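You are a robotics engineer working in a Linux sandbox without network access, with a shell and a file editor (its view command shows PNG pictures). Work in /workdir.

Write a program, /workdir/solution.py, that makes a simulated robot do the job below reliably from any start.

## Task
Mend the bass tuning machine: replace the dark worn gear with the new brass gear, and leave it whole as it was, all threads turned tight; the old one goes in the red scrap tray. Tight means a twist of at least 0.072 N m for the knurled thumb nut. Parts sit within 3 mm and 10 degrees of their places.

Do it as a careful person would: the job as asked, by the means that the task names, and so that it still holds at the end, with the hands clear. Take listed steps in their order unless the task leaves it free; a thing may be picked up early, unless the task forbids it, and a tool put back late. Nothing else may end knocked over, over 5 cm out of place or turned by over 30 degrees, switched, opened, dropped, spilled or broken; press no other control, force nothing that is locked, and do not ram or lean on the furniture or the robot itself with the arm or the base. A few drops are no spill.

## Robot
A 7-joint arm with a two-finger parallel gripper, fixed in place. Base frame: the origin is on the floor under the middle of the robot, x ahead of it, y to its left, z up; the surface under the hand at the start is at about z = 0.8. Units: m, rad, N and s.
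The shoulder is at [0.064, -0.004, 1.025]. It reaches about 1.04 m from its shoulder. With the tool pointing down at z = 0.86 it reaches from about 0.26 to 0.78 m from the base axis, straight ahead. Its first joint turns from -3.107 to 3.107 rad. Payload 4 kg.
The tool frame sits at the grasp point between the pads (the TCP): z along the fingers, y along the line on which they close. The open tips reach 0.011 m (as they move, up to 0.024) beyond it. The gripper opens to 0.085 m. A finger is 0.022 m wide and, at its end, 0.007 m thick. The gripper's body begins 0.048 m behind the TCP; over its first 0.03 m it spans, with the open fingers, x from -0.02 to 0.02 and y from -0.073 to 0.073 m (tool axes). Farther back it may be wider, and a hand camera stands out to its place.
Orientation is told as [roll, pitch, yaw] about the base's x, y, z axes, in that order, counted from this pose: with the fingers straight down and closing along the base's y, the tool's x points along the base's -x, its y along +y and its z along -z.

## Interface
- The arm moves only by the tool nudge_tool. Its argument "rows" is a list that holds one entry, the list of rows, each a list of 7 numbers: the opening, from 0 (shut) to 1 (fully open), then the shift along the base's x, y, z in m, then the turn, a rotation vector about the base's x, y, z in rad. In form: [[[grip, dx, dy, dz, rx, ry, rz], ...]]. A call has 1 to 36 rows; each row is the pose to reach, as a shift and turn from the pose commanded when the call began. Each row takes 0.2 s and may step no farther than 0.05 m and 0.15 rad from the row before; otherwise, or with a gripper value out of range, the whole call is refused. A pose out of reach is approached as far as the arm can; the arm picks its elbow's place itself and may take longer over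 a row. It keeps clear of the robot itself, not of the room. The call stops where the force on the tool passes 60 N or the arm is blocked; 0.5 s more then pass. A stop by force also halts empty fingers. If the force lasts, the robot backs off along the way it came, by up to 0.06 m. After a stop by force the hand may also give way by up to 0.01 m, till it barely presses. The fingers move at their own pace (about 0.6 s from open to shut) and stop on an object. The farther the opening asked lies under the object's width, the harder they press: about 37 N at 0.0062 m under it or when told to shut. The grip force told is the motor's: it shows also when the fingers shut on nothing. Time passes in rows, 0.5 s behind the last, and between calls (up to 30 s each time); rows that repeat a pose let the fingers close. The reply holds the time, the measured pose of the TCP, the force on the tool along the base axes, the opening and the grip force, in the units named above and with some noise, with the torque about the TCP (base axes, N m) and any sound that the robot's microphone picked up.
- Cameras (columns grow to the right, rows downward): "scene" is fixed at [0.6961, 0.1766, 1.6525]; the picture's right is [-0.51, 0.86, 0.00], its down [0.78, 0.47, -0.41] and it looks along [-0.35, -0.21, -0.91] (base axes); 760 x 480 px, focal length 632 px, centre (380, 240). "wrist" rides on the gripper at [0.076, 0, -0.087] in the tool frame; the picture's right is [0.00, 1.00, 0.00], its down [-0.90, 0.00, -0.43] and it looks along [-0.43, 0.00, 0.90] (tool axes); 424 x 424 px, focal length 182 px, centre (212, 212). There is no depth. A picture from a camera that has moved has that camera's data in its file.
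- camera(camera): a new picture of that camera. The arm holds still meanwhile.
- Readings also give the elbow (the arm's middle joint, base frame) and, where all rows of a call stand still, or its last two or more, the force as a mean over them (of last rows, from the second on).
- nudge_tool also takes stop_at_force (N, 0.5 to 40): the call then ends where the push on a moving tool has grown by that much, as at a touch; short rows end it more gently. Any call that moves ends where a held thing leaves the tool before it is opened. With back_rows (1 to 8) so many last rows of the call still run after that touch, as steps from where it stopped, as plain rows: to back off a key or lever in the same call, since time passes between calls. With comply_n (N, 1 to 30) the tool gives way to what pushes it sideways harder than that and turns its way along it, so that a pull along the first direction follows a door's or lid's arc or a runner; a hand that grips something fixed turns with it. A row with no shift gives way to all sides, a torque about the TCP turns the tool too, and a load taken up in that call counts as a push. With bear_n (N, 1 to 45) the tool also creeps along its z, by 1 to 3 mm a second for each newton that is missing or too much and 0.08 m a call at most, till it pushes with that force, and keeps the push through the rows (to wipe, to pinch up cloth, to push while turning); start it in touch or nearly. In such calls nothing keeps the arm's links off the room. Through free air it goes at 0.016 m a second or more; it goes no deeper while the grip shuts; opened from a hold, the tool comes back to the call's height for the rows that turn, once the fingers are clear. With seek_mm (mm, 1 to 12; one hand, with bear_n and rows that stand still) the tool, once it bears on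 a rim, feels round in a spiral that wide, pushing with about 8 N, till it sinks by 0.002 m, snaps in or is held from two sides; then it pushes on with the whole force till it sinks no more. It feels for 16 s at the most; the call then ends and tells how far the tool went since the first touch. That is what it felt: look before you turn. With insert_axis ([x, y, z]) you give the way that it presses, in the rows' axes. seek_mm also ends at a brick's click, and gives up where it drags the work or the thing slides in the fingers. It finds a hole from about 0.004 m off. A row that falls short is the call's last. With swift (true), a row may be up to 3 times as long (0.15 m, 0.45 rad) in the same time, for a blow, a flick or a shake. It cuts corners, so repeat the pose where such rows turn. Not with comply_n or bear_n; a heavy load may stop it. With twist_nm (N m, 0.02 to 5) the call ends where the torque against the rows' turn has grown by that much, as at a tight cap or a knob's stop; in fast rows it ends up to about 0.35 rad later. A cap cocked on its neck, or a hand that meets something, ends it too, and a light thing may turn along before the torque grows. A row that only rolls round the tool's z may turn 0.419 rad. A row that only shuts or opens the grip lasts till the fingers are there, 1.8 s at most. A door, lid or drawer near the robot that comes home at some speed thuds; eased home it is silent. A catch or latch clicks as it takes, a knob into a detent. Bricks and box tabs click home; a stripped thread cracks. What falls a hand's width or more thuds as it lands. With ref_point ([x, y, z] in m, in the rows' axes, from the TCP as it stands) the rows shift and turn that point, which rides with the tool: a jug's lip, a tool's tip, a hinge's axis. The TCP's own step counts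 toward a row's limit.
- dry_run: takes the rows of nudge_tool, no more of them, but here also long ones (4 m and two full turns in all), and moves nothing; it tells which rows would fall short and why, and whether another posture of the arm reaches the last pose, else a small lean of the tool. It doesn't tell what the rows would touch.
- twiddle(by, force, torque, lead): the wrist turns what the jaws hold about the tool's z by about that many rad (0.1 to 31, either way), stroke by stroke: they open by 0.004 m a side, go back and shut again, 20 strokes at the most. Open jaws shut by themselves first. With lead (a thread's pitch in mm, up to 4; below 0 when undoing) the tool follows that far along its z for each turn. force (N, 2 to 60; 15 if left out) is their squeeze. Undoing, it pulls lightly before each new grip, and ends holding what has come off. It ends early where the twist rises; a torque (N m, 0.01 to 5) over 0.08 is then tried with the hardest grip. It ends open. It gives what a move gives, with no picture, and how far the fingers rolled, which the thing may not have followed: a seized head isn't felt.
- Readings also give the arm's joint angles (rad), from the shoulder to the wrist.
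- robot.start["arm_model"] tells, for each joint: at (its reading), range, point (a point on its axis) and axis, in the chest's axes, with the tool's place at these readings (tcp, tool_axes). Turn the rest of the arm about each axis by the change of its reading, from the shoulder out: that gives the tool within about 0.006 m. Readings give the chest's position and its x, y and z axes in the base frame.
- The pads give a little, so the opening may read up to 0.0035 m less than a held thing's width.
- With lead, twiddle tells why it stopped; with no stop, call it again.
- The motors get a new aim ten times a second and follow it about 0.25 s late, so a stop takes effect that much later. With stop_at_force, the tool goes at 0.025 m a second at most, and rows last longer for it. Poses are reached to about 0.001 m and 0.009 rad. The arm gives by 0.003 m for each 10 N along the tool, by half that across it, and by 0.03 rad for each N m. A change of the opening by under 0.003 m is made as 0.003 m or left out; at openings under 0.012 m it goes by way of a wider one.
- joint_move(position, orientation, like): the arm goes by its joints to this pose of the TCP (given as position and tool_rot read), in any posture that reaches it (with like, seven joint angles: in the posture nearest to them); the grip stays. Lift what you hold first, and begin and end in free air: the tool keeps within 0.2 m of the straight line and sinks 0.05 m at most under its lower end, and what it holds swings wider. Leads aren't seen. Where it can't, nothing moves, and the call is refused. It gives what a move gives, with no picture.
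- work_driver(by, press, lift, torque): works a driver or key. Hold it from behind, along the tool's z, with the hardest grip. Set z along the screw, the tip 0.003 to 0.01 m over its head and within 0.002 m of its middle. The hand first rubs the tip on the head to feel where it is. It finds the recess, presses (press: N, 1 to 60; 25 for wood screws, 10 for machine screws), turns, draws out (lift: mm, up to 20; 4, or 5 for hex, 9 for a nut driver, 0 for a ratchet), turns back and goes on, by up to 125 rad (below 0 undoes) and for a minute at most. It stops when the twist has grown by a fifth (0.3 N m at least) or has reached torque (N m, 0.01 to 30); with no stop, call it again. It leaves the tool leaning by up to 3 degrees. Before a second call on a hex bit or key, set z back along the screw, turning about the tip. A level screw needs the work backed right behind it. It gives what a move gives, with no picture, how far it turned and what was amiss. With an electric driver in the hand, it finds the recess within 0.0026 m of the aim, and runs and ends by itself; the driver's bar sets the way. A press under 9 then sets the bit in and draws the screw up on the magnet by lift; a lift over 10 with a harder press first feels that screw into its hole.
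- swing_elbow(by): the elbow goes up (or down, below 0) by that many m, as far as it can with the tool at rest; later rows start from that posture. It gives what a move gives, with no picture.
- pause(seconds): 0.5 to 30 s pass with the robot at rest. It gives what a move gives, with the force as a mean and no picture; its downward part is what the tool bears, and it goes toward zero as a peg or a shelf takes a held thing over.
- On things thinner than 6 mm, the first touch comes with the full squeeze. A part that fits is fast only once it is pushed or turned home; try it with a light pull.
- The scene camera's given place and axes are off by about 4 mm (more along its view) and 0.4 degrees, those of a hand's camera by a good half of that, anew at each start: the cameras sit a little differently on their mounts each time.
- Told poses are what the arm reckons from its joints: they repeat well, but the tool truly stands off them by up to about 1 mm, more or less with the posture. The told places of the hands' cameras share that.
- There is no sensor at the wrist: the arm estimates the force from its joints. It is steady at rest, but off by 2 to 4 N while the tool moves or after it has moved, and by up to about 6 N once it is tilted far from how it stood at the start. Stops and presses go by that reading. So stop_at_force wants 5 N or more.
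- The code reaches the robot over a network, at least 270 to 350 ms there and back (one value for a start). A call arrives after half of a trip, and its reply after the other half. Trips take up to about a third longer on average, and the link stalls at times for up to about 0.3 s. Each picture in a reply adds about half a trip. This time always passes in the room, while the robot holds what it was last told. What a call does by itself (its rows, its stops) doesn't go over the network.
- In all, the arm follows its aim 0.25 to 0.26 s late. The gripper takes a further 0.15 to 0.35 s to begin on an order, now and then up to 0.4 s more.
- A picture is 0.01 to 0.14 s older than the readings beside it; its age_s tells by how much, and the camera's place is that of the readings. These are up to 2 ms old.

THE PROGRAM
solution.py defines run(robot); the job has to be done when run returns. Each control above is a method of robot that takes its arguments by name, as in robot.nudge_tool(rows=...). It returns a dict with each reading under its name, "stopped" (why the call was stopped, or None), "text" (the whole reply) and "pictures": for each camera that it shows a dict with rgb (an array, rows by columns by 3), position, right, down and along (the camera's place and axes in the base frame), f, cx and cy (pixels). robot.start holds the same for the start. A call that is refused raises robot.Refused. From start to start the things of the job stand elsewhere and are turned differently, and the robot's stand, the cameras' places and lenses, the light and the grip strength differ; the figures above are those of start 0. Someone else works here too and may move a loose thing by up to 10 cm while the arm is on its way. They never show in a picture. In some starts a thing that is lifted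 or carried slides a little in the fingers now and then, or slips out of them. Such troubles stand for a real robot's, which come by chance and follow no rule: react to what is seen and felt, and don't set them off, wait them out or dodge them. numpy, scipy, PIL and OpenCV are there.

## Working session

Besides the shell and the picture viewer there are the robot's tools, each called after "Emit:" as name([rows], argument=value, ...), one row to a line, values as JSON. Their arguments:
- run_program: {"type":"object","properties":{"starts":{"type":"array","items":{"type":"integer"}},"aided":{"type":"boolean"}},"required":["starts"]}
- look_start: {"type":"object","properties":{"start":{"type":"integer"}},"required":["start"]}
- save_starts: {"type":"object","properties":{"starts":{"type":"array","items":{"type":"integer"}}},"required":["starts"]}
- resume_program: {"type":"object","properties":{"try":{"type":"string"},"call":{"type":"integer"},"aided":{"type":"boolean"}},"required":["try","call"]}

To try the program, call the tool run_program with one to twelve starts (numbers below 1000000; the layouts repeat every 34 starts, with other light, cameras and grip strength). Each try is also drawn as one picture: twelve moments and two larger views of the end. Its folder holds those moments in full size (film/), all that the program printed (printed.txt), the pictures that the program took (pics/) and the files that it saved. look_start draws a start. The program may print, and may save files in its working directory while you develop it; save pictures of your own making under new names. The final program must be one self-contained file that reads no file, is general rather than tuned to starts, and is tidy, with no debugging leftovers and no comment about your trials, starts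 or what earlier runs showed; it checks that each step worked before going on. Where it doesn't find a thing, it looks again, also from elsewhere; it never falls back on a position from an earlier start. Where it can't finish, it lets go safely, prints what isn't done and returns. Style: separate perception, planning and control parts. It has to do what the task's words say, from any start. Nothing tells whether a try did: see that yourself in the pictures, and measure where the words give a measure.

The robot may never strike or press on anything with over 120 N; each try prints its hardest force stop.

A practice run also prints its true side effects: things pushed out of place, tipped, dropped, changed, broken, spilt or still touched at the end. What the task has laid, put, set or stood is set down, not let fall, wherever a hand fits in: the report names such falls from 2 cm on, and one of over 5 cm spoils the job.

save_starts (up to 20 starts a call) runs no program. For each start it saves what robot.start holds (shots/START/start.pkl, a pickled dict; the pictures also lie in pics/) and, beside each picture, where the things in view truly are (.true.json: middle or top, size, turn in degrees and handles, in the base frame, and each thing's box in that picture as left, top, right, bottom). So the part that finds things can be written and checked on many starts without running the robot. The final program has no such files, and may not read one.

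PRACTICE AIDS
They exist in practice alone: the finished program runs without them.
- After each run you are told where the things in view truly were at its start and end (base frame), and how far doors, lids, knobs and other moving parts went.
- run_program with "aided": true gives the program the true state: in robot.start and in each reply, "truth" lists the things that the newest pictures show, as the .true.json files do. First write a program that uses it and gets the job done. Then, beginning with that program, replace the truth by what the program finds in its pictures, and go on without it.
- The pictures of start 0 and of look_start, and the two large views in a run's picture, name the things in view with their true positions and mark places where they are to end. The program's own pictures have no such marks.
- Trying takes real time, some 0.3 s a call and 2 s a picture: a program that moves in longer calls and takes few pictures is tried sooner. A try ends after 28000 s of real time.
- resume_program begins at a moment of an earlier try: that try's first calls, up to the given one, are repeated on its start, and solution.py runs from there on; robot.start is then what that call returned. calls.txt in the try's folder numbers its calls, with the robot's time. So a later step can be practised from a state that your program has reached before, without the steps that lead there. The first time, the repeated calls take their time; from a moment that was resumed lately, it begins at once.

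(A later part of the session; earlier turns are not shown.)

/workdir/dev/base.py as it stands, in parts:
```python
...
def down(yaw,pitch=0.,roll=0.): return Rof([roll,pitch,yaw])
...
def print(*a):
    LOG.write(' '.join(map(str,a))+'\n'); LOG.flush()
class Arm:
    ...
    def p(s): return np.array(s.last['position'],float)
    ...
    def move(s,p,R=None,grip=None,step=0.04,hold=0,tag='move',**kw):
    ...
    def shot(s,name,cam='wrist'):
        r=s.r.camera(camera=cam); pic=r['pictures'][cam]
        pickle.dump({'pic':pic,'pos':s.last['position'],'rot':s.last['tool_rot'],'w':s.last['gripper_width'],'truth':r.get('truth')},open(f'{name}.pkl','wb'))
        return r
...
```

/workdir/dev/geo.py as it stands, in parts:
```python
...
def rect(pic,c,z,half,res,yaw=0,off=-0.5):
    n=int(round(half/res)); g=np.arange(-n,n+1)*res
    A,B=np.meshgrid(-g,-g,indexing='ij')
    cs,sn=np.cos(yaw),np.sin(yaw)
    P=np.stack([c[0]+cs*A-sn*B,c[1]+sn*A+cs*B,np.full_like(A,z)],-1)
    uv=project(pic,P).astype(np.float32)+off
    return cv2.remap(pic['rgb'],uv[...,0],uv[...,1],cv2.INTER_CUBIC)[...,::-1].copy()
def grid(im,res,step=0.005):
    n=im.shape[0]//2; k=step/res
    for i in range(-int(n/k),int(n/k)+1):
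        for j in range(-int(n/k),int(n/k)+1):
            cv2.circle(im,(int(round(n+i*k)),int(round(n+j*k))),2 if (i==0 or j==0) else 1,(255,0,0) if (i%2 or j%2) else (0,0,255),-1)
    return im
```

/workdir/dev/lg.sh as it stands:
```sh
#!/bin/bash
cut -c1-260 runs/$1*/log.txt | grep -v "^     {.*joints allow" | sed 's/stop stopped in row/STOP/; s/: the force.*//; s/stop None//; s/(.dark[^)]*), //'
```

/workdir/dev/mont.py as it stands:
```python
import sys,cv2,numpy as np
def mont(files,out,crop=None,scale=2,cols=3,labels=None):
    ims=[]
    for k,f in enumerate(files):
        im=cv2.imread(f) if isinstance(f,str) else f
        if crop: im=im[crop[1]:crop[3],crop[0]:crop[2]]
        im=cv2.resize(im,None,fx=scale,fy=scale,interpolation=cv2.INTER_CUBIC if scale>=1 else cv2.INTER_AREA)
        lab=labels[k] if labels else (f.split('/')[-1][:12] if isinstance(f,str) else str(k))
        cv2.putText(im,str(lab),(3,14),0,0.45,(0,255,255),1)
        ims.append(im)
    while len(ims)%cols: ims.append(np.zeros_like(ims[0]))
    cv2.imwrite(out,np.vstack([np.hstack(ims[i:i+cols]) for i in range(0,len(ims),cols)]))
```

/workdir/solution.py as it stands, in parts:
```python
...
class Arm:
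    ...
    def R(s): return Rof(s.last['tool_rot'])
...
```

```bash
cd /workdir; cat > dev/tr.py <<'EOF'
import json,pickle,numpy as np
def things(i):
    T={}
    for c in ['wrist','scene']:
        for t in json.load(open(f'/workdir/shots/{i}/pics/000_{c}.true.json'))['things']: T[t['name']]=t
    return T
def start(i): return pickle.load(open(f'/workdir/shots/{i}/start.pkl','rb'))
EOF
python3 -c "
import sys; sys.path.insert(0,'dev')
from tr import *
for i in range(34):
    T=things(i); m=T['dark worn gear']; th=np.radians(m['yaw']+90); c,s=np.cos(th),np.sin(th); M=np.array([[c,s],[-s,c]])
    rel=lambda p: np.round(M@(np.array(p[:2])-m['centre'][:2])*1e3).astype(int)
    r=lambda p: round(np.hypot(p[0]-0.06,p[1]),3)
    t=T['scrap']; g=T['new brass gear']; S=start(i)
    print(i,'mach r',r(m['centre']),'tray',rel(t['top']),int(t['yaw']-m['yaw']),'r',r(t['top']),'gear',rel(g['centre']),'r',r(g['centre']),'q7',S['joint angles'][6],'z0',S['position'][2])
"
```

```text
0 mach r 0.506 tray [  7 176] -32 r 0.532 gear [-66 -54] r 0.447 q7 -2.384 z0 1.0931
1 mach r 0.561 tray [-137   19] 168 r 0.422 gear [ -4 -99] r 0.579 q7 2.611 z0 1.1192
2 mach r 0.585 tray [ 86 163] -36 r 0.66 gear [-77 -16] r 0.514 q7 -1.841 z0 1.1441
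3 mach r 0.511 tray [  3 291] -4 r 0.55 gear [-101 -160] r 0.47 q7 -2.693 z0 1.155
4 mach r 0.655 tray [ 78 154] -13 r 0.753 gear [ -50 -265] r 0.653 q7 -2.456 z0 1.1129
5 mach r 0.668 tray [ -7 198] -18 r 0.652 gear [ -93 -155] r 0.63 q7 2.485 z0 1.1205
6 mach r 0.61 tray [  4 272] -9 r 0.639 gear [  74 -175] r 0.725 q7 -2.747 z0 1.0686
7 mach r 0.619 tray [ 41 179] -6 r 0.648 gear [-132  -20] r 0.496 q7 2.466 z0 1.0861
8 mach r 0.61 tray [ 12 275] 11 r 0.647 gear [-110  -39] r 0.509 q7 -2.213 z0 1.1431
9 mach r 0.605 tray [ 49 143] 31 r 0.674 gear [ -29 -125] r 0.585 q7 -2.489 z0 1.0828
10 mach r 0.668 tray [ 14 205] 10 r 0.673 gear [  86 -167] r 0.798 q7 2.37 z0 1.1353
11 mach r 0.629 tray [  1 179] 15 r 0.63 gear [   4 -115] r 0.658 q7 1.977 z0 1.0883
12 mach r 0.555 tray [ 19 227] 21 r 0.625 gear [-110  -55] r 0.446 q7 -2.501 z0 1.1066
13 mach r 0.605 tray [  8 144] -21 r 0.635 gear [-97   0] r 0.508 q7 2.367 z0 1.134
14 mach r 0.559 tray [ 80 124] 8 r 0.664 gear [-114   -5] r 0.446 q7 2.478 z0 1.0727
15 mach r 0.679 tray [ -9 181] 31 r 0.646 gear [-85 -87] r 0.629 q7 2.573 z0 1.099
16 mach r 0.521 tray [ 17 182] -15 r 0.525 gear [-111 -222] r 0.528 q7 -2.676 z0 1.1539
17 mach r 0.561 tray [ 43 143] 32 r 0.601 gear [ -93 -218] r 0.55 q7 -2.482 z0 1.1557
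18 mach r 0.561 tray [ 85 130] -18 r 0.642 gear [-163 -182] r 0.471 q7 -2.515 z0 1.1097
19 mach r 0.655 tray [-11 166] 18 r 0.67 gear [-87  -8] r 0.568 q7 2.178 z0 1.0858
20 mach r 0.606 tray [-13 289] 0 r 0.646 gear [-127  -94] r 0.494 q7 -2.4 z0 1.1074
21 mach r 0.506 tray [ 45 144] -9 r 0.562 gear [-133  -30] r 0.377 q7 -2.717 z0 1.1036
22 mach r 0.668 tray [ -9 244] 10 r 0.656 gear [-111  -37] r 0.569 q7 2.55 z0 1.0795
23 mach r 0.511 tray [ -2 154] 8 r 0.508 gear [-118  -36] r 0.404 q7 -2.279 z0 1.0671
24 mach r 0.511 tray [  6 147] 11 r 0.515 gear [-99 -12] r 0.416 q7 -2.236 z0 1.0649
25 mach r 0.556 tray [ 60 134] 4 r 0.624 gear [  37 -162] r 0.622 q7 2.414 z0 1.1444
26 mach r 0.578 tray [ 82 147] 20 r 0.648 gear [ -75 -177] r 0.573 q7 1.587 z0 1.1079
27 mach r 0.66 tray [ 30 193] 6 r 0.694 gear [-113   -3] r 0.548 q7 -2.347 z0 1.1672
28 mach r 0.561 tray [ 32 137] 13 r 0.59 gear [  -1 -150] r 0.6 q7 -2.375 z0 1.1571
29 mach r 0.556 tray [ 17 294] -32 r 0.63 gear [ -11 -174] r 0.581 q7 -2.171 z0 1.1061
30 mach r 0.619 tray [-133   32] 149 r 0.482 gear [ -23 -230] r 0.684 q7 2.454 z0 1.1009
31 mach r 0.583 tray [ 70 155] 33 r 0.625 gear [-146 -223] r 0.574 q7 -1.932 z0 1.0717
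32 mach r 0.619 tray [ 36 148] -3 r 0.641 gear [  -6 -107] r 0.644 q7 2.515 z0 1.1081
33 mach r 0.619 tray [  5 286] 34 r 0.63 gear [-167 -158] r 0.524 q7 -2.548 z0 1.0908
```

```bash
cd /workdir; cat dev/base.py > solution.py; cat >> solution.py <<'EOF'
def run(robot):
    a=Arm(robot)
    t=np.array(T(robot.start,'scrap')['top'])
    a.move([t[0]-0.09,t[1],1.0],down(1.5))
    a.move([t[0]-0.09,t[1],0.93],down(3.0))
    a.move([t[0]-0.09,t[1],0.90],down(np.pi))
    a.shot('a')
    a.move([t[0]-0.09,t[1],0.92],down(np.pi/2))
    a.move([t[0]-0.09,t[1],0.92],down(0))
    a.move([t[0]-0.09,t[1],0.88],down(0))
    a.shot('b')
    a.move([t[0]-0.13,t[1],0.85],down(0,pitch=-0.5),grip=0.028/0.085)
    a.shot('c')
    a.move([t[0]-0.15,t[1],0.9],down(0),grip=0.028/0.085)
    a.move([t[0]-0.15,t[1],0.9],down(0.6,pitch=0.6),grip=0.028/0.085)
    a.shot('d','scene')
EOF
```

```text
(no output)
```

Emit:
run_program(starts=[18], aided=true)

```text
start 18: the program ran to its end; ended at 25 s after 13 calls; force stops 0; side effects: none; picture: runs/010_start18/film.png
truly, at the start (base frame, m): new brass gear middle [0.452, -0.262, 0.805], turned -180.0 degrees; knurled thumb nut middle [0.615, -0.08, 0.864], turned -90.0 degrees; dark worn gear middle [0.615, -0.08, 0.848], turned -90.0 degrees; scrap top [0.7, 0.05, 0.804], turned -108.0 degrees; nine volt battery middle [0.698, -0.3, 0.808], turned -180.0 degrees; red test probe middle [0.745, -0.2, 0.806], turned -90.0 degrees; third tuning peg middle [0.698, 0.017, 0.833], turned to -0.0 degrees (shut 0.0, open 360.0); black test probe middle [0.745, -0.12, 0.806], turned -90.0 degrees
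truly, at the end (base frame, m): new brass gear middle [0.452, -0.262, 0.805], turned -180.0 degrees; white thrust washer middle [0.615, -0.08, 0.856], turned -90.0 degrees; knurled thumb nut middle [0.615, -0.08, 0.864], turned -90.0 degrees; dark worn gear middle [0.615, -0.08, 0.848], turned -90.0 degrees; scrap top [0.7, 0.05, 0.804], turned -108.0 degrees; second tuning peg middle [0.698, 0.051, 0.833], turned to -0.0 degrees (shut 0.0, open 360.0); third tuning peg middle [0.698, 0.017, 0.833], turned to -0.0 degrees (shut 0.0, open 360.0); first tuning peg middle [0.698, 0.085, 0.833], turned to -0.0 degrees (shut 0.0, open 360.0); red scrap tray middle [0.7, 0.05, 0.81], turned -108.0 degrees; fifth tuning peg middle [0.802, 0.051, 0.833], turned to 0.0 degrees (shut 0.0, open 360.0); sixth tuning peg middle [0.802, 0.017, 0.833], turned to 0.0 degrees (shut 0.0, open 360.0); fourth tuning peg middle [0.802, 0.085, 0.833], turned to 0.0 degrees (shut 0.0, open 360.0); cork-faced neck rest middle [0.75, 0.2, 0.818], turned -90.0 degrees; black test probe middle [0.745, -0.12, 0.806], turned -90.0 degrees; red test probe middle [0.745, -0.2, 0.806], turned -90.0 degrees; black test lead middle [0.891, -0.093, 0.812]
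truly, parts that move: third tuning peg turns from 0 (shut) to 360 (open) degrees: -0 at the start, -0 to -0 on the way, -0 at the end; second tuning peg turns from 0 (shut) to 360 (open) degrees: -0 at the start, -0 to -0 on the way, -0 at the end; first tuning peg turns from 0 (shut) to 360 (open) degrees: -0 at the start, -0 to -0 on the way, -0 at the end; fifth tuning peg turns from 0 (shut) to 360 (open) degrees: 0 at the start, 0 to 0 on the way, 0 at the end; sixth tuning peg turns from 0 (shut) to 360 (open) degrees: 0 at the start, 0 to 0 on the way, 0 at the end; fourth tuning peg turns from 0 (shut) to 360 (open) degrees: 0 at the start, 0 to 0 on the way, 0 at the end; second string post turns from 0 (shut) to 360 (open) degrees: -0 at the start, -0 to -0 on the way, -0 at the end; third string post turns from 0 (shut) to 360 (open) degrees: -0 at the start, -0 to -0 on the way, -0 at the end
```

```bash
cd /workdir; python3 -c "
import sys,glob,pickle; sys.path.insert(0,'dev')
from mont import *; from geo import *
L=lambda n: pickle.load(open(f'runs/010_start18/{n}.pkl','rb'))['pic']
c=(0.615+0.085,-0.08+0.13)
ims=[grid(rect(L('a'),c,0.835,0.07,0.00028),0.00028),grid(rect(L('b'),c,0.835,0.07,0.00028),0.00028),cv2.resize(L('c')['rgb'][130:330,112:312,::-1].copy(),(501,501))]
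mont(ims,'view/a.png',scale=1,cols=3)
"; dev/lg.sh 010 | cut -c1-90
```

```text
move t 3.7 p [0.61, 0.0492, 1.0005] r [0.002, 0.005, 1.497] F [0.2, 0.5, -0.7] M [0.05, -0
move t 7.5 p [0.6101, 0.0508, 0.9303] r [0.0, -0.005, 3.002] F [0.2, 0.6, -0.8] M [-0.07, 
move t 8.8 p [0.6097, 0.0495, 0.9003] r [-0.002, 0.003, -3.14] F [-0.1, 0.1, 0.1] M [-0.07
move t 12.6 p [0.6098, 0.0503, 0.9195] r [-0.003, -0.002, 1.572] F [0.9, 1.6, -0.1] M [-0.
move t 15.8 p [0.6103, 0.0504, 0.9197] r [0.002, 0.002, 0.0] F [0.1, 0.9, 0.7] M [-0.15, 0
move t 16.9 p [0.6097, 0.0504, 0.8804] r [0.001, 0.002, 0.004] F [1.1, -0.2, 0.2] M [-0.14
move t 19.5 p [0.5703, 0.0502, 0.8503] r [-0.002, -0.499, -0.002] F [0.5, -0.2, -1.8] M [-
move t 22.1 p [0.5501, 0.05, 0.8999] r [0.0, -0.001, 0.0] F [1.3, 1.5, -0.4] M [-0.34, 0.2
move t 24.4 p [0.5501, 0.0493, 0.9001] r [0.0, 0.595, 0.597] F [1.0, 0.7, 0.7] M [-0.27, -
```

View /workdir/view/a.png

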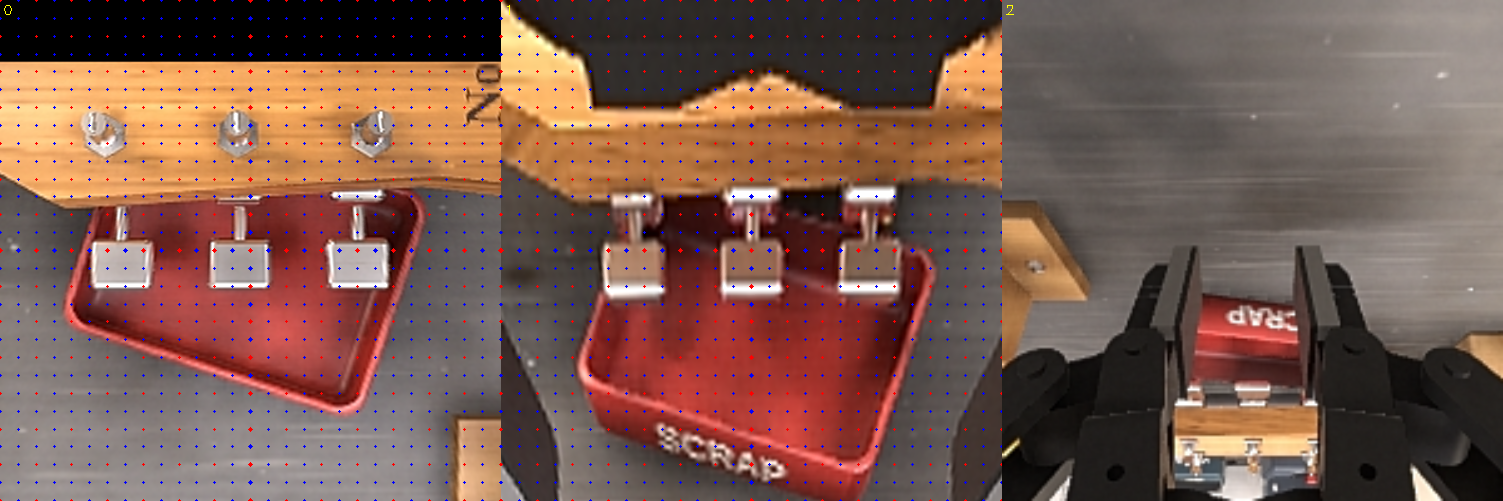

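```bash
cd /workdir; cat > dev/aided.py <<'EOF'
import numpy as np, cv2, pickle
from scipy.spatial.transform import Rotation as Rot
LOG=open('log.txt','w'); SHOTS=[]
def log(*a): LOG.write(' '.join(map(str,a))+'\n'); LOG.flush()
R0=np.diag([-1.,1.,-1.]); SH=np.array([0.06,0,1.025])
def wrap(a,p=2*np.pi): return (a+p/2)%p-p/2
def orient(yaw,lean): return Rot.from_rotvec([lean[0],lean[1],0])*Rot.from_rotvec([0,0,yaw])
def azim(p): return np.arctan2(p[1]-SH[1],p[0]-SH[0])
def lean_for(p):
    a=azim(p)
    for t in np.arange(0,0.6,0.01):
        lean=t*np.array([np.sin(a),-np.cos(a)])
        w=np.array(p)+orient(0,lean).apply([0,0,0.31])
        if np.linalg.norm(w-SH)<0.722: break
    return lean
class Lost(Exception): pass
class Arm:
    def __init__(s,r):
        s.r=r; s.last=r.start; s.open=0.085; s.held=None; s.sync()
    @property
    def pos(s): return np.array(s.last['position'],float)
    def sync(s):
        s.p=s.pos; R=Rot.from_euler('xyz',s.last['tool_rot']); z=R.apply([0,0,1.]); ax=np.cross([0,0,1.],z); n=np.linalg.norm(ax)
        s.lean=(ax*(np.arcsin(n)/n if n>1e-9 else 1))[:2]
        yaw=(orient(0,s.lean).inv()*R).as_rotvec()[2]; q7=s.last['joint angles'][6]; mid=azim(s.p)+np.pi
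        s.yaw=mid+q7+wrap(yaw-mid-q7); s.k=1
    def note(s,tag):
        l=s.last; log(tag,'t',l['time'],l['position'],l['tool_rot'],'F',l['wrist_force'],'w',l['gripper_width'],l['grasp_force'],'q7',l['joint angles'][6],l['stopped'] or '',l.get('sound',''))
    def move(s,p=None,yaw=None,lean=None,opening=None,step=0.035,hold=0,tag='move',**kw):
        p=s.p if p is None else np.array(p,float); lean=s.lean if lean is None else np.array(lean,float)
        if yaw is None: yaw=s.yaw
        else:
            mid=azim(p)+np.pi; yaw=mid+wrap(yaw-mid)
        if opening is not None: s.open=opening
        p0,y0,l0=s.p,s.yaw,s.lean
        n=int(max(1,np.ceil(np.linalg.norm(p-p0)/step),np.ceil((abs(yaw-y0)+np.linalg.norm(lean-l0))/0.14)))
        fr=[k/n for k in range(1,n+1)]+[1]*hold
        chunk=36 if abs(yaw-y0)<2.5 else 18
        for i in range(0,len(fr),chunk):
            base=orient(s.yaw,s.lean).inv()
            rows=[[s.open/0.085,*(p0+f*(p-p0)-s.p),*(orient(y0+f*(yaw-y0),l0+f*(lean-l0))*base).as_rotvec()] for f in fr[i:i+chunk]]
            s.last=s.r.nudge_tool(rows=[np.array(rows).tolist()],**kw); s.note(tag)
            f=fr[i:i+chunk][-1]; s.p,s.yaw,s.lean=p0+f*(p-p0),y0+f*(yaw-y0),l0+f*(lean-l0)
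            if s.last['stopped'] or 'bear_n' in kw: s.sync(); break
            s.k=min(s.k+1,4); s.p=s.p+(s.pos-s.p)/s.k
        if s.held and s.last['gripper_width']<s.held-0.003:
            s.held=None; raise Lost()
        return s.last['stopped']
    def go(s,p,yaw=None,**kw): return s.move(p,yaw,lean_for(p),**kw)
    def call(s,name,**kw):
        s.last=getattr(s.r,name)(**kw); s.sync(); s.note(name); log('    rolled',s.last.get('fingers rolled')); return s.last
    def shot(s,tag,cam='wrist'):
        r=s.r.camera(camera=cam)
        for t in r['truth']: TR[t['name']]=t
        SHOTS.append(dict(tag=tag,pic=r['pictures'][cam],pos=s.last['position'],rot=s.last['tool_rot'],w=s.last['gripper_width'],truth={t['name']:t for t in r['truth']}))
        log('  SHOT',tag,[(k,TR[n]['centre'],TR[n]['yaw'],TR[n]['tilt']) for k,n in NAMES.items() if n in TR])
TR={}
NAMES=dict(old='dark worn gear',new='new brass gear',washer='white thrust washer',nut='knurled thumb nut',tray='red scrap tray')
W=dict(old=0.0275,new=0.0275,washer=0.0189,nut=0.0179); H=dict(old=.009,new=.009,washer=.006,nut=.011); SEAT=dict(old=.844,new=.844,washer=.853,nut=.859)
LIFT=dict(old=.026,new=.026,washer=.0256,nut=.026)
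def tp(k): return np.array(TR[NAMES[k]]['centre'])
def U(a): return np.array([np.cos(a),np.sin(a)])
def over(a,xy,z,yaw,tag,**kw):
    a.go([*(np.array(xy[:2])+0.076*U(yaw)),z-0.087],yaw,**kw); a.shot(tag)
def run(robot):
    try: job(robot)
    finally: pickle.dump(SHOTS,open('shots.pkl','wb'))
def job(robot):
    a=Arm(robot)
    for t in robot.start['truth']: TR[t['name']]=t
    m=tp('old')[:2]; th=np.radians(TR[NAMES['old']]['yaw']+90); Y=th+np.pi
    M=lambda u,v: m+u*U(th)+v*U(th+np.pi/2)
    sgn=np.sign(a.yaw-azim(a.p)-np.pi)
    a.go([*a.p[:2],1.05]); a.go([*M(-0.08,0),1.0],Y+sgn*np.pi/2)
    over(a,m,0.99,Y+sgn*np.pi/2,'mo1'); a.go([*m,0.905]); a.shot('mq1')
    a.go([*m,0.905],Y-sgn*np.pi/2); a.shot('mq2'); over(a,m,0.99,Y-sgn*np.pi/2,'mo2')
    over(a,m,0.99,Y,'mo0'); a.go([*M(-0.12,0),1.0],Y); a.shot('wide'); a.go([*m,0.905],Y); a.shot('mq0')
    a.move(opening=0.008,hold=4); a.move([*m,0.888],step=0.001,stop_at_force=5,tag='TOUCH'); a.move([*m,0.905]); a.move(opening=0.028,hold=2)
    def spot():
        c=[M(u,v) for u in (-0.10,-0.13,-0.16) for v in np.arange(-0.15,0.16,0.03)]
        def cost(p): return np.linalg.norm(p-m)+10*max(0,0.12-np.linalg.norm(p-tp('tray')[:2]))+sum(10*max(0,0.07-np.linalg.norm(p-tp(k)[:2])) for k in W)
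        return min(c,key=cost)
    def grip(k):
        a.move(opening=W[k]-0.007,hold=4,tag='GRIP'); a.held=W[k] if a.last['grasp_force']>5 else None
        if not a.held: raise Lost()
    def release(k,extra=0.01): a.held=None; a.move(opening=W[k]+extra,hold=3,tag='REL')
    def park(k,p=None):
        lean=a.lean.copy() if np.linalg.norm(a.lean)>0.03 else np.zeros(2)
        p=spot(); a.move([*p,0.905]); a.shot('prepark_'+k); a.move([*p,0.834],lean=lean); a.move([*p,0.815],step=0.001,stop_at_force=5,tag='DOWN'); release(k); a.move([*p,0.905])
    def pick(k):
        while True:
            a.go([*a.p[:2],0.905],opening=W[k]+0.012)
            p=tp(k); over(a,p,0.99,azim(p)+np.pi,'far_'+k); p=tp(k)
            if TR[NAMES[k]]['tilt']%180>10 and TR[NAMES[k]]['tilt']%180<170 or p[2]>0.812: log('ODD POSE'); raise SystemExit
            yaw=Y if k in('nut','washer') else Y+wrap(np.radians(TR[NAMES[k]]['yaw'])-Y,np.pi/2)
            lean=lean_for([*p[:2],0.85]); far=np.linalg.norm(lean)>0
            if far: yaw=azim(p)+np.pi
            d=p[:2]-M(0.02,-0.08)
            if np.linalg.norm(d)<0.075:
                far=True; ang=np.arctan2(d[1],d[0]); yaw=ang; lean=-0.2*np.array([np.sin(ang),-np.cos(ang)])
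            ax=orient(0,lean).apply([0,0,1.]); g=np.array([*p[:2],0.8+0.011*np.sin(np.linalg.norm(lean))])+ax*LIFT[k]
            a.move(g+ax*0.08,yaw,lean) if np.linalg.norm(lean_for(g+ax*0.08))<=np.linalg.norm(lean) else a.go(g+ax*0.08,yaw)
            a.move(g+ax*0.02,yaw,lean); a.shot('pre_'+k)
            if np.linalg.norm(tp(k)-p)>0.003: log('MOVED'); continue
            a.move(g,step=0.002,stop_at_force=6); grip(k); a.shot('grip_'+k); a.move(g+ax*0.02,step=0.01); a.shot('hand_'+k); a.move([*(g+ax*0.08)[:2],0.905])
            if not far: return
            park(k)
    def take(k):
        if np.linalg.norm(tp(k)[:2]-m)>0.003: return pick(k)
        a.go([*a.p[:2],0.905],opening=W[k]+0.01); a.move([*m,0.905],Y,[0,0]); a.shot('stack_'+k)
        a.move([*m,SEAT[k]+LIFT[k]+0.006],step=0.01); a.move([*m,SEAT[k]+LIFT[k]],step=0.002,stop_at_force=6)
        if k=='nut':
            for i in range(6):
                r=a.call('twiddle',by=-25.,lead=-0.8,force=20)
                if r['stopped']: break
            a.open=W[k]-0.007; a.held=W[k]
        else: grip(k)
        a.move([*a.p[:2],0.905],step=0.004); a.move(yaw=Y,lean=[0,0]); a.shot('lifted_'+k)
    def retry(f):
        for i in range(4):
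            try: return f()
            except Lost:
                log('LOST'); a.call('pause',seconds=1); a.shot('lost'); a.shot('lostscene','scene'); a.go([*a.p[:2],0.93],opening=0.085); a.shot('lost2')
    def scrap():
        take('old'); t=tp('tray'); over(a,t[:2]-0.02*U(th),1.0,Y,'tray'); t=tp('tray'); ty=np.radians(TR[NAMES['tray']]['yaw'])
        p=t[:2]; deep=True
        if (p-m)@U(th)>0.045:
            cs=[p+i*0.029*U(ty)+j*0.0175*U(ty+np.pi/2) for i in(-1,1) for j in (-1,1)]; p=min(cs,key=lambda q:q@U(th)); deep=False
        a.go([*p,0.90],Y); a.shot('pretray'); ln=lean_for([*p,0.86]); p=p-0.024*orient(0,ln).apply([0,0,-1.])[:2]
        a.move([*p,0.865],lean=ln); a.move([*p,0.82 if deep else 0.8455],step=0.001,stop_at_force=5,tag='DOWN'); release('old',0.006); a.move([*p,0.865]);  a.go([*p,0.905]); over(a,t[:2]-0.02*U(th),1.0,Y,'tray2')
    def fit(k):
        if np.linalg.norm(tp(k)[:2]-m)<0.003: return
        pick(k); a.move([*M(-0.06,0),0.905],Y,[0,0]); a.shot('carry_'+k); a.move([*m,0.902]); a.shot('above_'+k)
        seat=SEAT[k]+LIFT[k]+(0.005 if k=='nut' else 0)
        for i in range(3):
            a.move([*(m if i==0 else a.p[:2]),seat-0.004],step=0.001,stop_at_force=6,tag='INS')
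            if a.p[2]<seat+0.002: break
            a.move(hold=1,bear_n=8,seek_mm=3,tag='SEEK'); a.shot('seek_'+k)
        if k=='nut':
            a.held=None
            for i in range(6):
                r=a.call('twiddle',by=25.,lead=0.8,force=20,torque=0.17)
                if r['stopped']: break
            a.open=0.028
        else: release(k)
        a.move([*a.p[:2],0.905],step=0.01); a.shot('fitted_'+k)
    try:
        retry(lambda:(take('nut'),park('nut')))
        retry(lambda:(take('washer'),park('washer')))
        retry(scrap)
        for k in ('new','washer','nut'): retry(lambda:fit(k))
    except SystemExit: return
    a.move([*m,0.905],Y,[0,0],opening=0.008,hold=4); a.move([*m,0.888],step=0.001,stop_at_force=5,tag='TOUCH'); a.move([*m,0.905]); over(a,m,0.99,Y,'endo',opening=0.085)
    a.go([*M(-0.2,-0.1),1.05]); a.shot('end','scene')
EOF
cp dev/aided.py solution.py
```

```text
(no output)
```

Emit:
run_program(starts=[1,4,10,18,26,7], aided=true)

```text
start 1: the program ran to its end; ended at 648 s after 161 calls; force stops 0; side effects: none; picture: runs/011_start1/film.png
truly, at the start (base frame, m): new brass gear middle [0.611, -0.179, 0.805], turned -172.0 degrees; white thrust washer middle [0.615, -0.08, 0.856], turned -90.0 degrees; knurled thumb nut middle [0.615, -0.08, 0.864], turned -90.0 degrees; dark worn gear middle [0.615, -0.08, 0.848], turned -90.0 degrees; scrap top [0.478, -0.061, 0.804], turned 78.0 degrees; red scrap tray middle [0.478, -0.061, 0.81], turned 78.0 degrees; second tuning peg middle [0.698, 0.051, 0.833], turned to -0.0 degrees (shut 0.0, open 360.0); first tuning peg middle [0.698, 0.085, 0.833], turned to -0.0 degrees (shut 0.0, open 360.0); third tuning peg middle [0.698, 0.017, 0.833],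 turned to -0.0 degrees (shut 0.0, open 360.0); cork-faced neck rest middle [0.75, 0.2, 0.818], turned -90.0 degrees; fifth tuning peg middle [0.802, 0.051, 0.833], turned to 0.0 degrees (shut 0.0, open 360.0); fourth tuning peg middle [0.802, 0.085, 0.833], turned to 0.0 degrees (shut 0.0, open 360.0)
truly, at the end (base frame, m): new brass gear middle [0.615, -0.08, 0.848], turned 179.0 degrees; white thrust washer middle [0.615, -0.08, 0.856], turned -92.0 degrees; knurled thumb nut middle [0.615, -0.08, 0.864], turned -164.0 degrees; dark worn gear middle [0.478, -0.061, 0.808], turned -90.0 degrees; scrap top [0.478, -0.061, 0.804], turned 78.0 degrees; red scrap tray middle [0.478, -0.061, 0.81], turned 78.0 degrees; nine volt battery middle [0.698, -0.3, 0.808], turned 180.0 degrees; third tuning peg middle [0.698, 0.017, 0.833], turned to -0.0 degrees (shut 0.0, open 360.0); red test probe middle [0.745, -0.2, 0.806], turned -90.0 degrees; black test probe middle [0.745, -0.12, 0.806], turned -90.0 degrees; second tuning peg middle [0.698, 0.051, 0.833], turned to -0.0 degrees (shut 0.0, open 360.0); first tuning peg middle [0.698, 0.085, 0.833], turned to -0.0 degrees (shut 0.0, open 360.0); white index card middle [0.68, -0.44, 0.8], turned -90.0 degrees
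truly, parts that move: second tuning peg turns from 0 (shut) to 360 (open) degrees: -0 at the start, -0 to -0 on the way, -0 at the end; first tuning peg turns from 0 (shut) to 360 (open) degrees: -0 at the start, -0 to -0 on the way, -0 at the end; third tuning peg turns from 0 (shut) to 360 (open) degrees: -0 at the start, -0 to -0 on the way, -0 at the end; fifth tuning peg turns from 0 (shut) to 360 (open) degrees: 0 at the start, 0 to 0 on the way, 0 at the end; fourth tuning peg turns from 0 (shut) to 360 (open) degrees: 0 at the start, 0 to 0 on the way, 0 at the end; sixth tuning peg turns from 0 (shut) to 360 (open) degrees: 0 at the start, 0 to 0 on the way, 0 at the end; third string post turns from 0 (shut) to 360 (open) degrees: -0 at the start, -0 to -0 on the way, -0 at the end; second string post turns from 0 (shut) to 360 (open) degrees: -0 at the start, -0 to -0 on the way, -0 at the end

start 4: the program ran to its end; ended at 616 s after 144 calls; force stops 0; side effects: none; picture: runs/011_start4/film.png
truly, at the start (base frame, m): new brass gear middle [0.665, -0.245, 0.805], turned 84.0 degrees; white thrust washer middle [0.715, 0.02, 0.856], turned -90.0 degrees; knurled thumb nut middle [0.715, 0.02, 0.864], turned -90.0 degrees; dark worn gear middle [0.715, 0.02, 0.848], turned -90.0 degrees; scrap top [0.793, 0.174, 0.804], turned -103.0 degrees
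truly, at the end (base frame, m): new brass gear middle [0.715, 0.02, 0.848], turned 89.0 degrees; white thrust washer middle [0.715, 0.02, 0.856], turned -91.0 degrees; dark worn gear middle [0.769, 0.15, 0.808], turned -89.0 degrees; scrap top [0.793, 0.174, 0.804], turned -103.0 degrees; nine volt battery middle [0.798, -0.2, 0.808], turned 180.0 degrees; third tuning peg middle [0.798, 0.117, 0.833], turned to -0.0 degrees (shut 0.0, open 360.0); second tuning peg middle [0.798, 0.151, 0.833], turned to -0.0 degrees (shut 0.0, open 360.0); first tuning peg middle [0.798, 0.185, 0.833], turned to -0.0 degrees (shut 0.0, open 360.0); white index card middle [0.78, -0.34, 0.8], turned -90.0 degrees; red scrap tray middle [0.793, 0.174, 0.81], turned -103.0 degrees
truly, parts that move: third tuning peg turns from 0 (shut) to 360 (open) degrees: -0 at the start, -0 to -0 on the way, -0 at the end; second tuning peg turns from 0 (shut) to 360 (open) degrees: -0 at the start, -0 to -0 on the way, -0 at the end; first tuning peg turns from 0 (shut) to 360 (open) degrees: -0 at the start, -0 to -0 on the way, -0 at the end; sixth tuning peg turns from 0 (shut) to 360 (open) degrees: 0 at the start, 0 to 0 on the way, 0 at the end; fifth tuning peg turns from 0 (shut) to 360 (open) degrees: 0 at the start, 0 to 0 on the way, 0 at the end; fourth tuning peg turns from 0 (shut) to 360 (open) degrees: 0 at the start, 0 to 0 on the way, 0 at the end; third string post turns from 0 (shut) to 360 (open) degrees: -0 at the start, -0 to -0 on the way, -0 at the end; second string post turns from 0 (shut) to 360 (open) degrees: -0 at the start, -0 to -0 on the way, -0 at the end

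start 10: the program ran to its end; ended at 648 s after 162 calls; force stops 0; side effects: none; picture: runs/011_start10/film.png
truly, at the start (base frame, m): new brass gear middle [0.801, -0.297, 0.805], turned -9.0 degrees; white thrust washer middle [0.715, -0.13, 0.856], turned -90.0 degrees; knurled thumb nut middle [0.715, -0.13, 0.864], turned -90.0 degrees; dark worn gear middle [0.715, -0.13, 0.848], turned -90.0 degrees; scrap top [0.729, 0.075, 0.804], turned -80.0 degrees
truly, at the end (base frame, m): new brass gear middle [0.715, -0.13, 0.848], turned -1.0 degrees; white thrust washer middle [0.714, -0.13, 0.856], turned -92.0 degrees; knurled thumb nut middle [0.715, -0.13, 0.864], turned 178.0 degrees; dark worn gear middle [0.729, 0.075, 0.808], turned -89.0 degrees; scrap top [0.729, 0.075, 0.804], turned -80.0 degrees; nine volt battery middle [0.798, -0.35, 0.808], turned 180.0 degrees; third tuning peg middle [0.798, -0.033, 0.833], turned to -0.0 degrees (shut 0.0, open 360.0); second tuning peg middle [0.798, 0.001, 0.833], turned to -0.0 degrees (shut 0.0, open 360.0); first tuning peg middle [0.798, 0.035, 0.833], turned to -0.0 degrees (shut 0.0, open 360.0); red scrap tray middle [0.729, 0.075, 0.81], turned -80.0 degrees; white index card middle [0.78, -0.49, 0.8], turned -90.0 degrees
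truly, parts that move: third tuning peg turns from 0 (shut) to 360 (open) degrees: -0 at the start, -0 to -0 on the way, -0 at the end; second tuning peg turns from 0 (shut) to 360 (open) degrees: -0 at the start, -0 to -0 on the way, -0 at the end; first tuning peg turns from 0 (shut) to 360 (open) degrees: -0 at the start, -0 to -0 on the way, -0 at the end; sixth tuning peg turns from 0 (shut) to 360 (open) degrees: 0 at the start, 0 to 0 on the way, 0 at the end; fifth tuning peg turns from 0 (shut) to 360 (open) degrees: 0 at the start, 0 to 0 on the way, 0 at the end; fourth tuning peg turns from 0 (shut) to 360 (open) degrees: 0 at the start, 0 to 0 on the way, 0 at the end; third string post turns from 0 (shut) to 360 (open) degrees: -0 at the start, -0 to -0 on the way, -0 at the end; second string post turns from 0 (shut) to 360 (open) degrees: -0 at the start, -0 to -0 on the way, -0 at the end

start 18: the program ran to its end; ended at 636 s after 158 calls; force stops 0; side effects: none; picture: runs/011_start18/film.png
truly, at the start (base frame, m): new brass gear middle [0.452, -0.262, 0.805], turned -180.0 degrees; knurled thumb nut middle [0.615, -0.08, 0.864], turned -90.0 degrees; dark worn gear middle [0.615, -0.08, 0.848], turned -90.0 degrees; scrap top [0.7, 0.05, 0.804], turned -108.0 degrees; nine volt battery middle [0.698, -0.3, 0.808], turned -180.0 degrees; red test probe middle [0.745, -0.2, 0.806], turned -90.0 degrees; third tuning peg middle [0.698, 0.017, 0.833], turned to -0.0 degrees (shut 0.0, open 360.0); black test probe middle [0.745, -0.12, 0.806], turned -90.0 degrees
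truly, at the end (base frame, m): new brass gear middle [0.615, -0.08, 0.848], turned 178.0 degrees; white thrust washer middle [0.615, -0.08, 0.856], turned -94.0 degrees; knurled thumb nut middle [0.615, -0.08, 0.864], turned 162.0 degrees; dark worn gear middle [0.674, 0.028, 0.808], turned -77.0 degrees; scrap top [0.7, 0.05, 0.804], turned -108.0 degrees; nine volt battery middle [0.698, -0.3, 0.808], turned -180.0 degrees; third tuning peg middle [0.698, 0.017, 0.833], turned to -0.0 degrees (shut 0.0, open 360.0); red test probe middle [0.745, -0.2, 0.806], turned -90.0 degrees; black test probe middle [0.745, -0.12, 0.806], turned -90.0 degrees; second tuning peg middle [0.698, 0.051, 0.833], turned to -0.0 degrees (shut 0.0, open 360.0); red scrap tray middle [0.7, 0.05, 0.81], turned -108.0 degrees; first tuning peg middle [0.698, 0.085, 0.833], turned to -0.0 degrees (shut 0.0, open 360.0); white index card middle [0.68, -0.44, 0.8], turned -90.0 degrees
truly, parts that move: third tuning peg turns from 0 (shut) to 360 (open) degrees: -0 at the start, -0 to -0 on the way, -0 at the end; second tuning peg turns from 0 (shut) to 360 (open) degrees: -0 at the start, -0 to -0 on the way, -0 at the end; first tuning peg turns from 0 (shut) to 360 (open) degrees: -0 at the start, -0 to -0 on the way, -0 at the end; sixth tuning peg turns from 0 (shut) to 360 (open) degrees: 0 at the start, 0 to 0 on the way, 0 at the end; fifth tuning peg turns from 0 (shut) to 360 (open) degrees: 0 at the start, 0 to 0 on the way, 0 at the end; fourth tuning peg turns from 0 (shut) to 360 (open) degrees: 0 at the start, 0 to 0 on the way, 0 at the end; third string post turns from 0 (shut) to 360 (open) degrees: -0 at the start, -0 to -0 on the way, -0 at the end; second string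 post turns from 0 (shut) to 360 (open) degrees: -0 at the start, -0 to -0 on the way, -0 at the end

start 26: the program ran to its end; ended at 623 s after 152 calls; force stops 0; side effects: none; picture: runs/011_start26/film.png
truly, at the start (base frame, m): new brass gear middle [0.357, 0.49, 0.805], turned -131.0 degrees; white thrust washer middle [0.18, 0.565, 0.856], turned 0.0 degrees; knurled thumb nut middle [0.18, 0.565, 0.864], turned 0.0 degrees; dark worn gear middle [0.18, 0.565, 0.848], turned 0.0 degrees; scrap top [0.033, 0.647, 0.804], turned 20.0 degrees; second tuning peg middle [0.049, 0.648, 0.833], turned to -0.0 degrees (shut 0.0, open 360.0); third tuning peg middle [0.083, 0.648, 0.833], turned to -0.0 degrees (shut 0.0, open 360.0); first tuning peg middle [0.015, 0.648, 0.833], turned to -0.0 degrees (shut 0.0, open 360.0); red scrap tray middle [0.033, 0.647, 0.81], turned 20.0 degrees; fourth string post middle [0.015, 0.721, 0.857], turned to 0.0 degrees (shut 0.0, open 360.0); fifth tuning peg middle [0.049, 0.752, 0.833], turned to 0.0 degrees (shut 0.0, open 360.0); sixth tuning peg middle [0.083, 0.752, 0.833], turned to 0.0 degrees (shut 0.0, open 360.0); fourth tuning peg middle [0.015, 0.752, 0.833], turned to 0.0 degrees (shut 0.0, open 360.0); cork-faced neck rest middle [-0.1, 0.7, 0.818], turned 0.0 degrees; black test probe middle [0.22, 0.695, 0.806], turned 0.0 degrees
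truly, at the end (base frame, m): new brass gear middle [0.18, 0.565, 0.848], turned -94.0 degrees; white thrust washer middle [0.18, 0.565, 0.856], turned -9.0 degrees; knurled thumb nut middle [0.18, 0.565, 0.864], turned -90.0 degrees; dark worn gear middle [0.013, 0.621, 0.808], turned 0.0 degrees; scrap top [0.033, 0.647, 0.804], turned 20.0 degrees; third tuning peg middle [0.083, 0.648, 0.833], turned to -0.0 degrees (shut 0.0, open 360.0); red test probe middle [0.3, 0.695, 0.806], turned 0.0 degrees; black test probe middle [0.22, 0.695, 0.806], turned 0.0 degrees; second tuning peg middle [0.049, 0.648, 0.833], turned to -0.0 degrees (shut 0.0, open 360.0); first tuning peg middle [0.015, 0.648, 0.833], turned to -0.0 degrees (shut 0.0, open 360.0); red scrap tray middle [0.033, 0.647, 0.81], turned 20.0 degrees
truly, parts that move: second tuning peg turns from 0 (shut) to 360 (open) degrees: -0 at the start, -0 to -0 on the way, -0 at the end; third tuning peg turns from 0 (shut) to 360 (open) degrees: -0 at the start, -0 to -0 on the way, -0 at the end; first tuning peg turns from 0 (shut) to 360 (open) degrees: -0 at the start, -0 to -0 on the way, -0 at the end; fourth string post turns from 0 (shut) to 360 (open) degrees: 0 at the start, 0 to 0 on the way, 0 at the end; fifth tuning peg turns from 0 (shut) to 360 (open) degrees: 0 at the start, 0 to 0 on the way, 0 at the end; sixth tuning peg turns from 0 (shut) to 360 (open) degrees: 0 at the start, 0 to 0 on the way, 0 at the end; fourth tuning peg turns from 0 (shut) to 360 (open) degrees: 0 at the start, 0 to 0 on the way, 0 at the end; third string post turns from 0 (shut) to 360 (open) degrees: -0 at the start, -0 to -0 on the way, -0 at the end

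start 7: the program ran to its end; ended at 616 s after 144 calls; force stops 0; side effects: none; picture: runs/011_start7/film.png
truly, at the start (base frame, m): new brass gear middle [0.533, -0.15, 0.805], turned -61.0 degrees; white thrust washer middle [0.665, -0.13, 0.856], turned -90.0 degrees; knurled thumb nut middle [0.665, -0.13, 0.864], turned -90.0 degrees; dark worn gear middle [0.665, -0.13, 0.848], turned -90.0 degrees; scrap top [0.706, 0.049, 0.804], turned -96.0 degrees; red scrap tray middle [0.706, 0.049, 0.81], turned -96.0 degrees; cork-faced neck rest middle [0.8, 0.15, 0.818], turned -90.0 degrees; first tuning peg middle [0.748, 0.035, 0.833], turned to -0.0 degrees (shut 0.0, open 360.0)
truly, at the end (base frame, m): new brass gear middle [0.665, -0.13, 0.848], turned -93.0 degrees; white thrust washer middle [0.665, -0.13, 0.856], turned -95.0 degrees; knurled thumb nut middle [0.665, -0.13, 0.864], turned 163.0 degrees; dark worn gear middle [0.706, 0.049, 0.808], turned -90.0 degrees; scrap top [0.706, 0.049, 0.804], turned -96.0 degrees; nine volt battery middle [0.748, -0.35, 0.808], turned 180.0 degrees; third tuning peg middle [0.748, -0.033, 0.833], turned to -0.0 degrees (shut 0.0, open 360.0); red test probe middle [0.795, -0.25, 0.806], turned -90.0 degrees; black test probe middle [0.795, -0.17, 0.806], turned -90.0 degrees; second tuning peg middle [0.748, 0.001, 0.833], turned to -0.0 degrees (shut 0.0, open 360.0); red scrap tray middle [0.706, 0.049, 0.81], turned -96.0 degrees; first tuning peg middle [0.748, 0.035, 0.833], turned to -0.0 degrees (shut 0.0, open 360.0); white index card middle [0.73, -0.49, 0.8], turned -90.0 degrees
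truly, parts that move: first tuning peg turns from 0 (shut) to 360 (open) degrees: -0 at the start, -0 to -0 on the way, -0 at the end; second tuning peg turns from 0 (shut) to 360 (open) degrees: -0 at the start, -0 to -0 on the way, -0 at the end; third tuning peg turns from 0 (shut) to 360 (open) degrees: -0 at the start, -0 to -0 on the way, -0 at the end; sixth tuning peg turns from 0 (shut) to 360 (open) degrees: 0 at the start, 0 to 0 on the way, 0 at the end; fifth tuning peg turns from 0 (shut) to 360 (open) degrees: 0 at the start, 0 to 0 on the way, 0 at the end; fourth tuning peg turns from 0 (shut) to 360 (open) degrees: 0 at the start, 0 to 0 on the way, 0 at the end; third string post turns from 0 (shut) to 360 (open) degrees: -0 at the start, -0 to -0 on the way, -0 at the end; second string post turns from 0 (shut) to 360 (open) degrees: -0 at the start, -0 to -0 on the way, -0 at the end
```

```bash
cd /workdir; for d in runs/011*; do echo $d; grep -E "^(LOST|MOVED|ODD|SEEK|TOUCH|INS|DOWN)" $d/log.txt | awk '{printf "%s:%s ", $1,$6} END {print ""}' | tr -d ']'; grep -E "rolled" $d/log.txt | awk '{printf "%s ", $2} END {print ""}'; grep -vE "force on the tool changed|SHOT|rolled" $d/log.txt | grep -E "q7 [-0-9.]+ [a-z]" | sed 's/.*q7//' | cut -c1-150; done; python3 -c "
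import sys,glob,pickle; sys.path.insert(0,'dev')
from mont import *; from geo import *
ims=[];lab=[]
for r in sorted(glob.glob('runs/011*')):
    S={s['tag']:s for s in pickle.load(open(r+'/shots.pkl','rb'))}
    for t in ['mo1','mq1','mq0','far_washer','pre_nut','hand_nut','carry_washer','above_new']:
        s=S[t]; y=75 if t[:2] in('mo','fa') else 170
        ims.append(s['pic']['rgb'][y:y+110,157:267,::-1].copy()); lab.append(r[9:]+t)
mont(ims,'view/a.png',scale=2,cols=8,labels=lab)
"
```

```text
runs/011_start1
TOUCH:0.894 DOWN:0.8265 DOWN:0.8256 DOWN:0.8301 DOWN:0.8281 INS:0.8699 INS:0.8784 INS:0.8894 TOUCH:0.8939 
-15.708 -12.566 -12.566 16.057 15.708 6.423 
 2.882 it has come off its thread and is still held 
 -0.33 the twist at the wrist rose to the torque asked for 
runs/011_start10
TOUCH:0.8941 DOWN:0.8276 DOWN:0.825 DOWN:0.8299 DOWN:0.8296 DOWN:0.828 INS:0.8706 INS:0.8782 INS:0.8893 TOUCH:0.8941 
-15.359 -12.566 -12.741 15.184 15.708 7.662 
 2.733 it has come off its thread and is still held 
 -0.613 the twist at the wrist rose to the torque asked for 
runs/011_start18
TOUCH:0.8944 DOWN:0.8261 DOWN:0.8249 DOWN:0.8455 LOST: INS:0.8703 INS:0.8788 INS:0.8898 TOUCH:0.8943 
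-15.708 -12.566 -12.566 None 16.057 15.708 6.597 
 2.88 it has come off its thread and is still held 
 0.63 stopped in row 3: the held thing left the tool; the commanded pose is now the measured one 
 -0.536 the twist at the wrist rose to the torque asked for 
runs/011_start26
TOUCH:0.8936 DOWN:0.8281 DOWN:0.8256 DOWN:0.8453 MOVED: INS:0.8705 INS:0.891 SEEK:0.8772 INS:0.877 INS:0.8892 TOUCH:0.8935 
-15.533 -12.566 -12.741 16.057 15.708 6.405 
 2.862 it has come off its thread and is still held 
 0.035 stopped in row 2: it sank and bears again, or is held from two sides; the commanded pose is now the measured one 
 -0.438 the twist at the wrist rose to the torque asked for 
runs/011_start4
TOUCH:0.8942 DOWN:0.8276 DOWN:0.8253 DOWN:0.8451 INS:0.8697 INS:0.8697 INS:0.8779 INS:0.8893 TOUCH:0.8938 
-15.533 -12.566 -12.566 15.533 15.708 10.105 
 2.738 it has come off its thread and is still held 
 -0.124 the twist at the wrist rose to the torque asked for 
runs/011_start7
TOUCH:0.8939 DOWN:0.826 DOWN:0.8259 DOWN:0.8304 DOWN:0.8304 INS:0.8699 INS:0.8783 INS:0.8898 TOUCH:0.8938 
-15.359 -12.566 -12.566 15.882 15.708 6.72 
 2.737 it has come off its thread and is still held 
 -0.466 the twist at the wrist rose to the torque asked for 
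```

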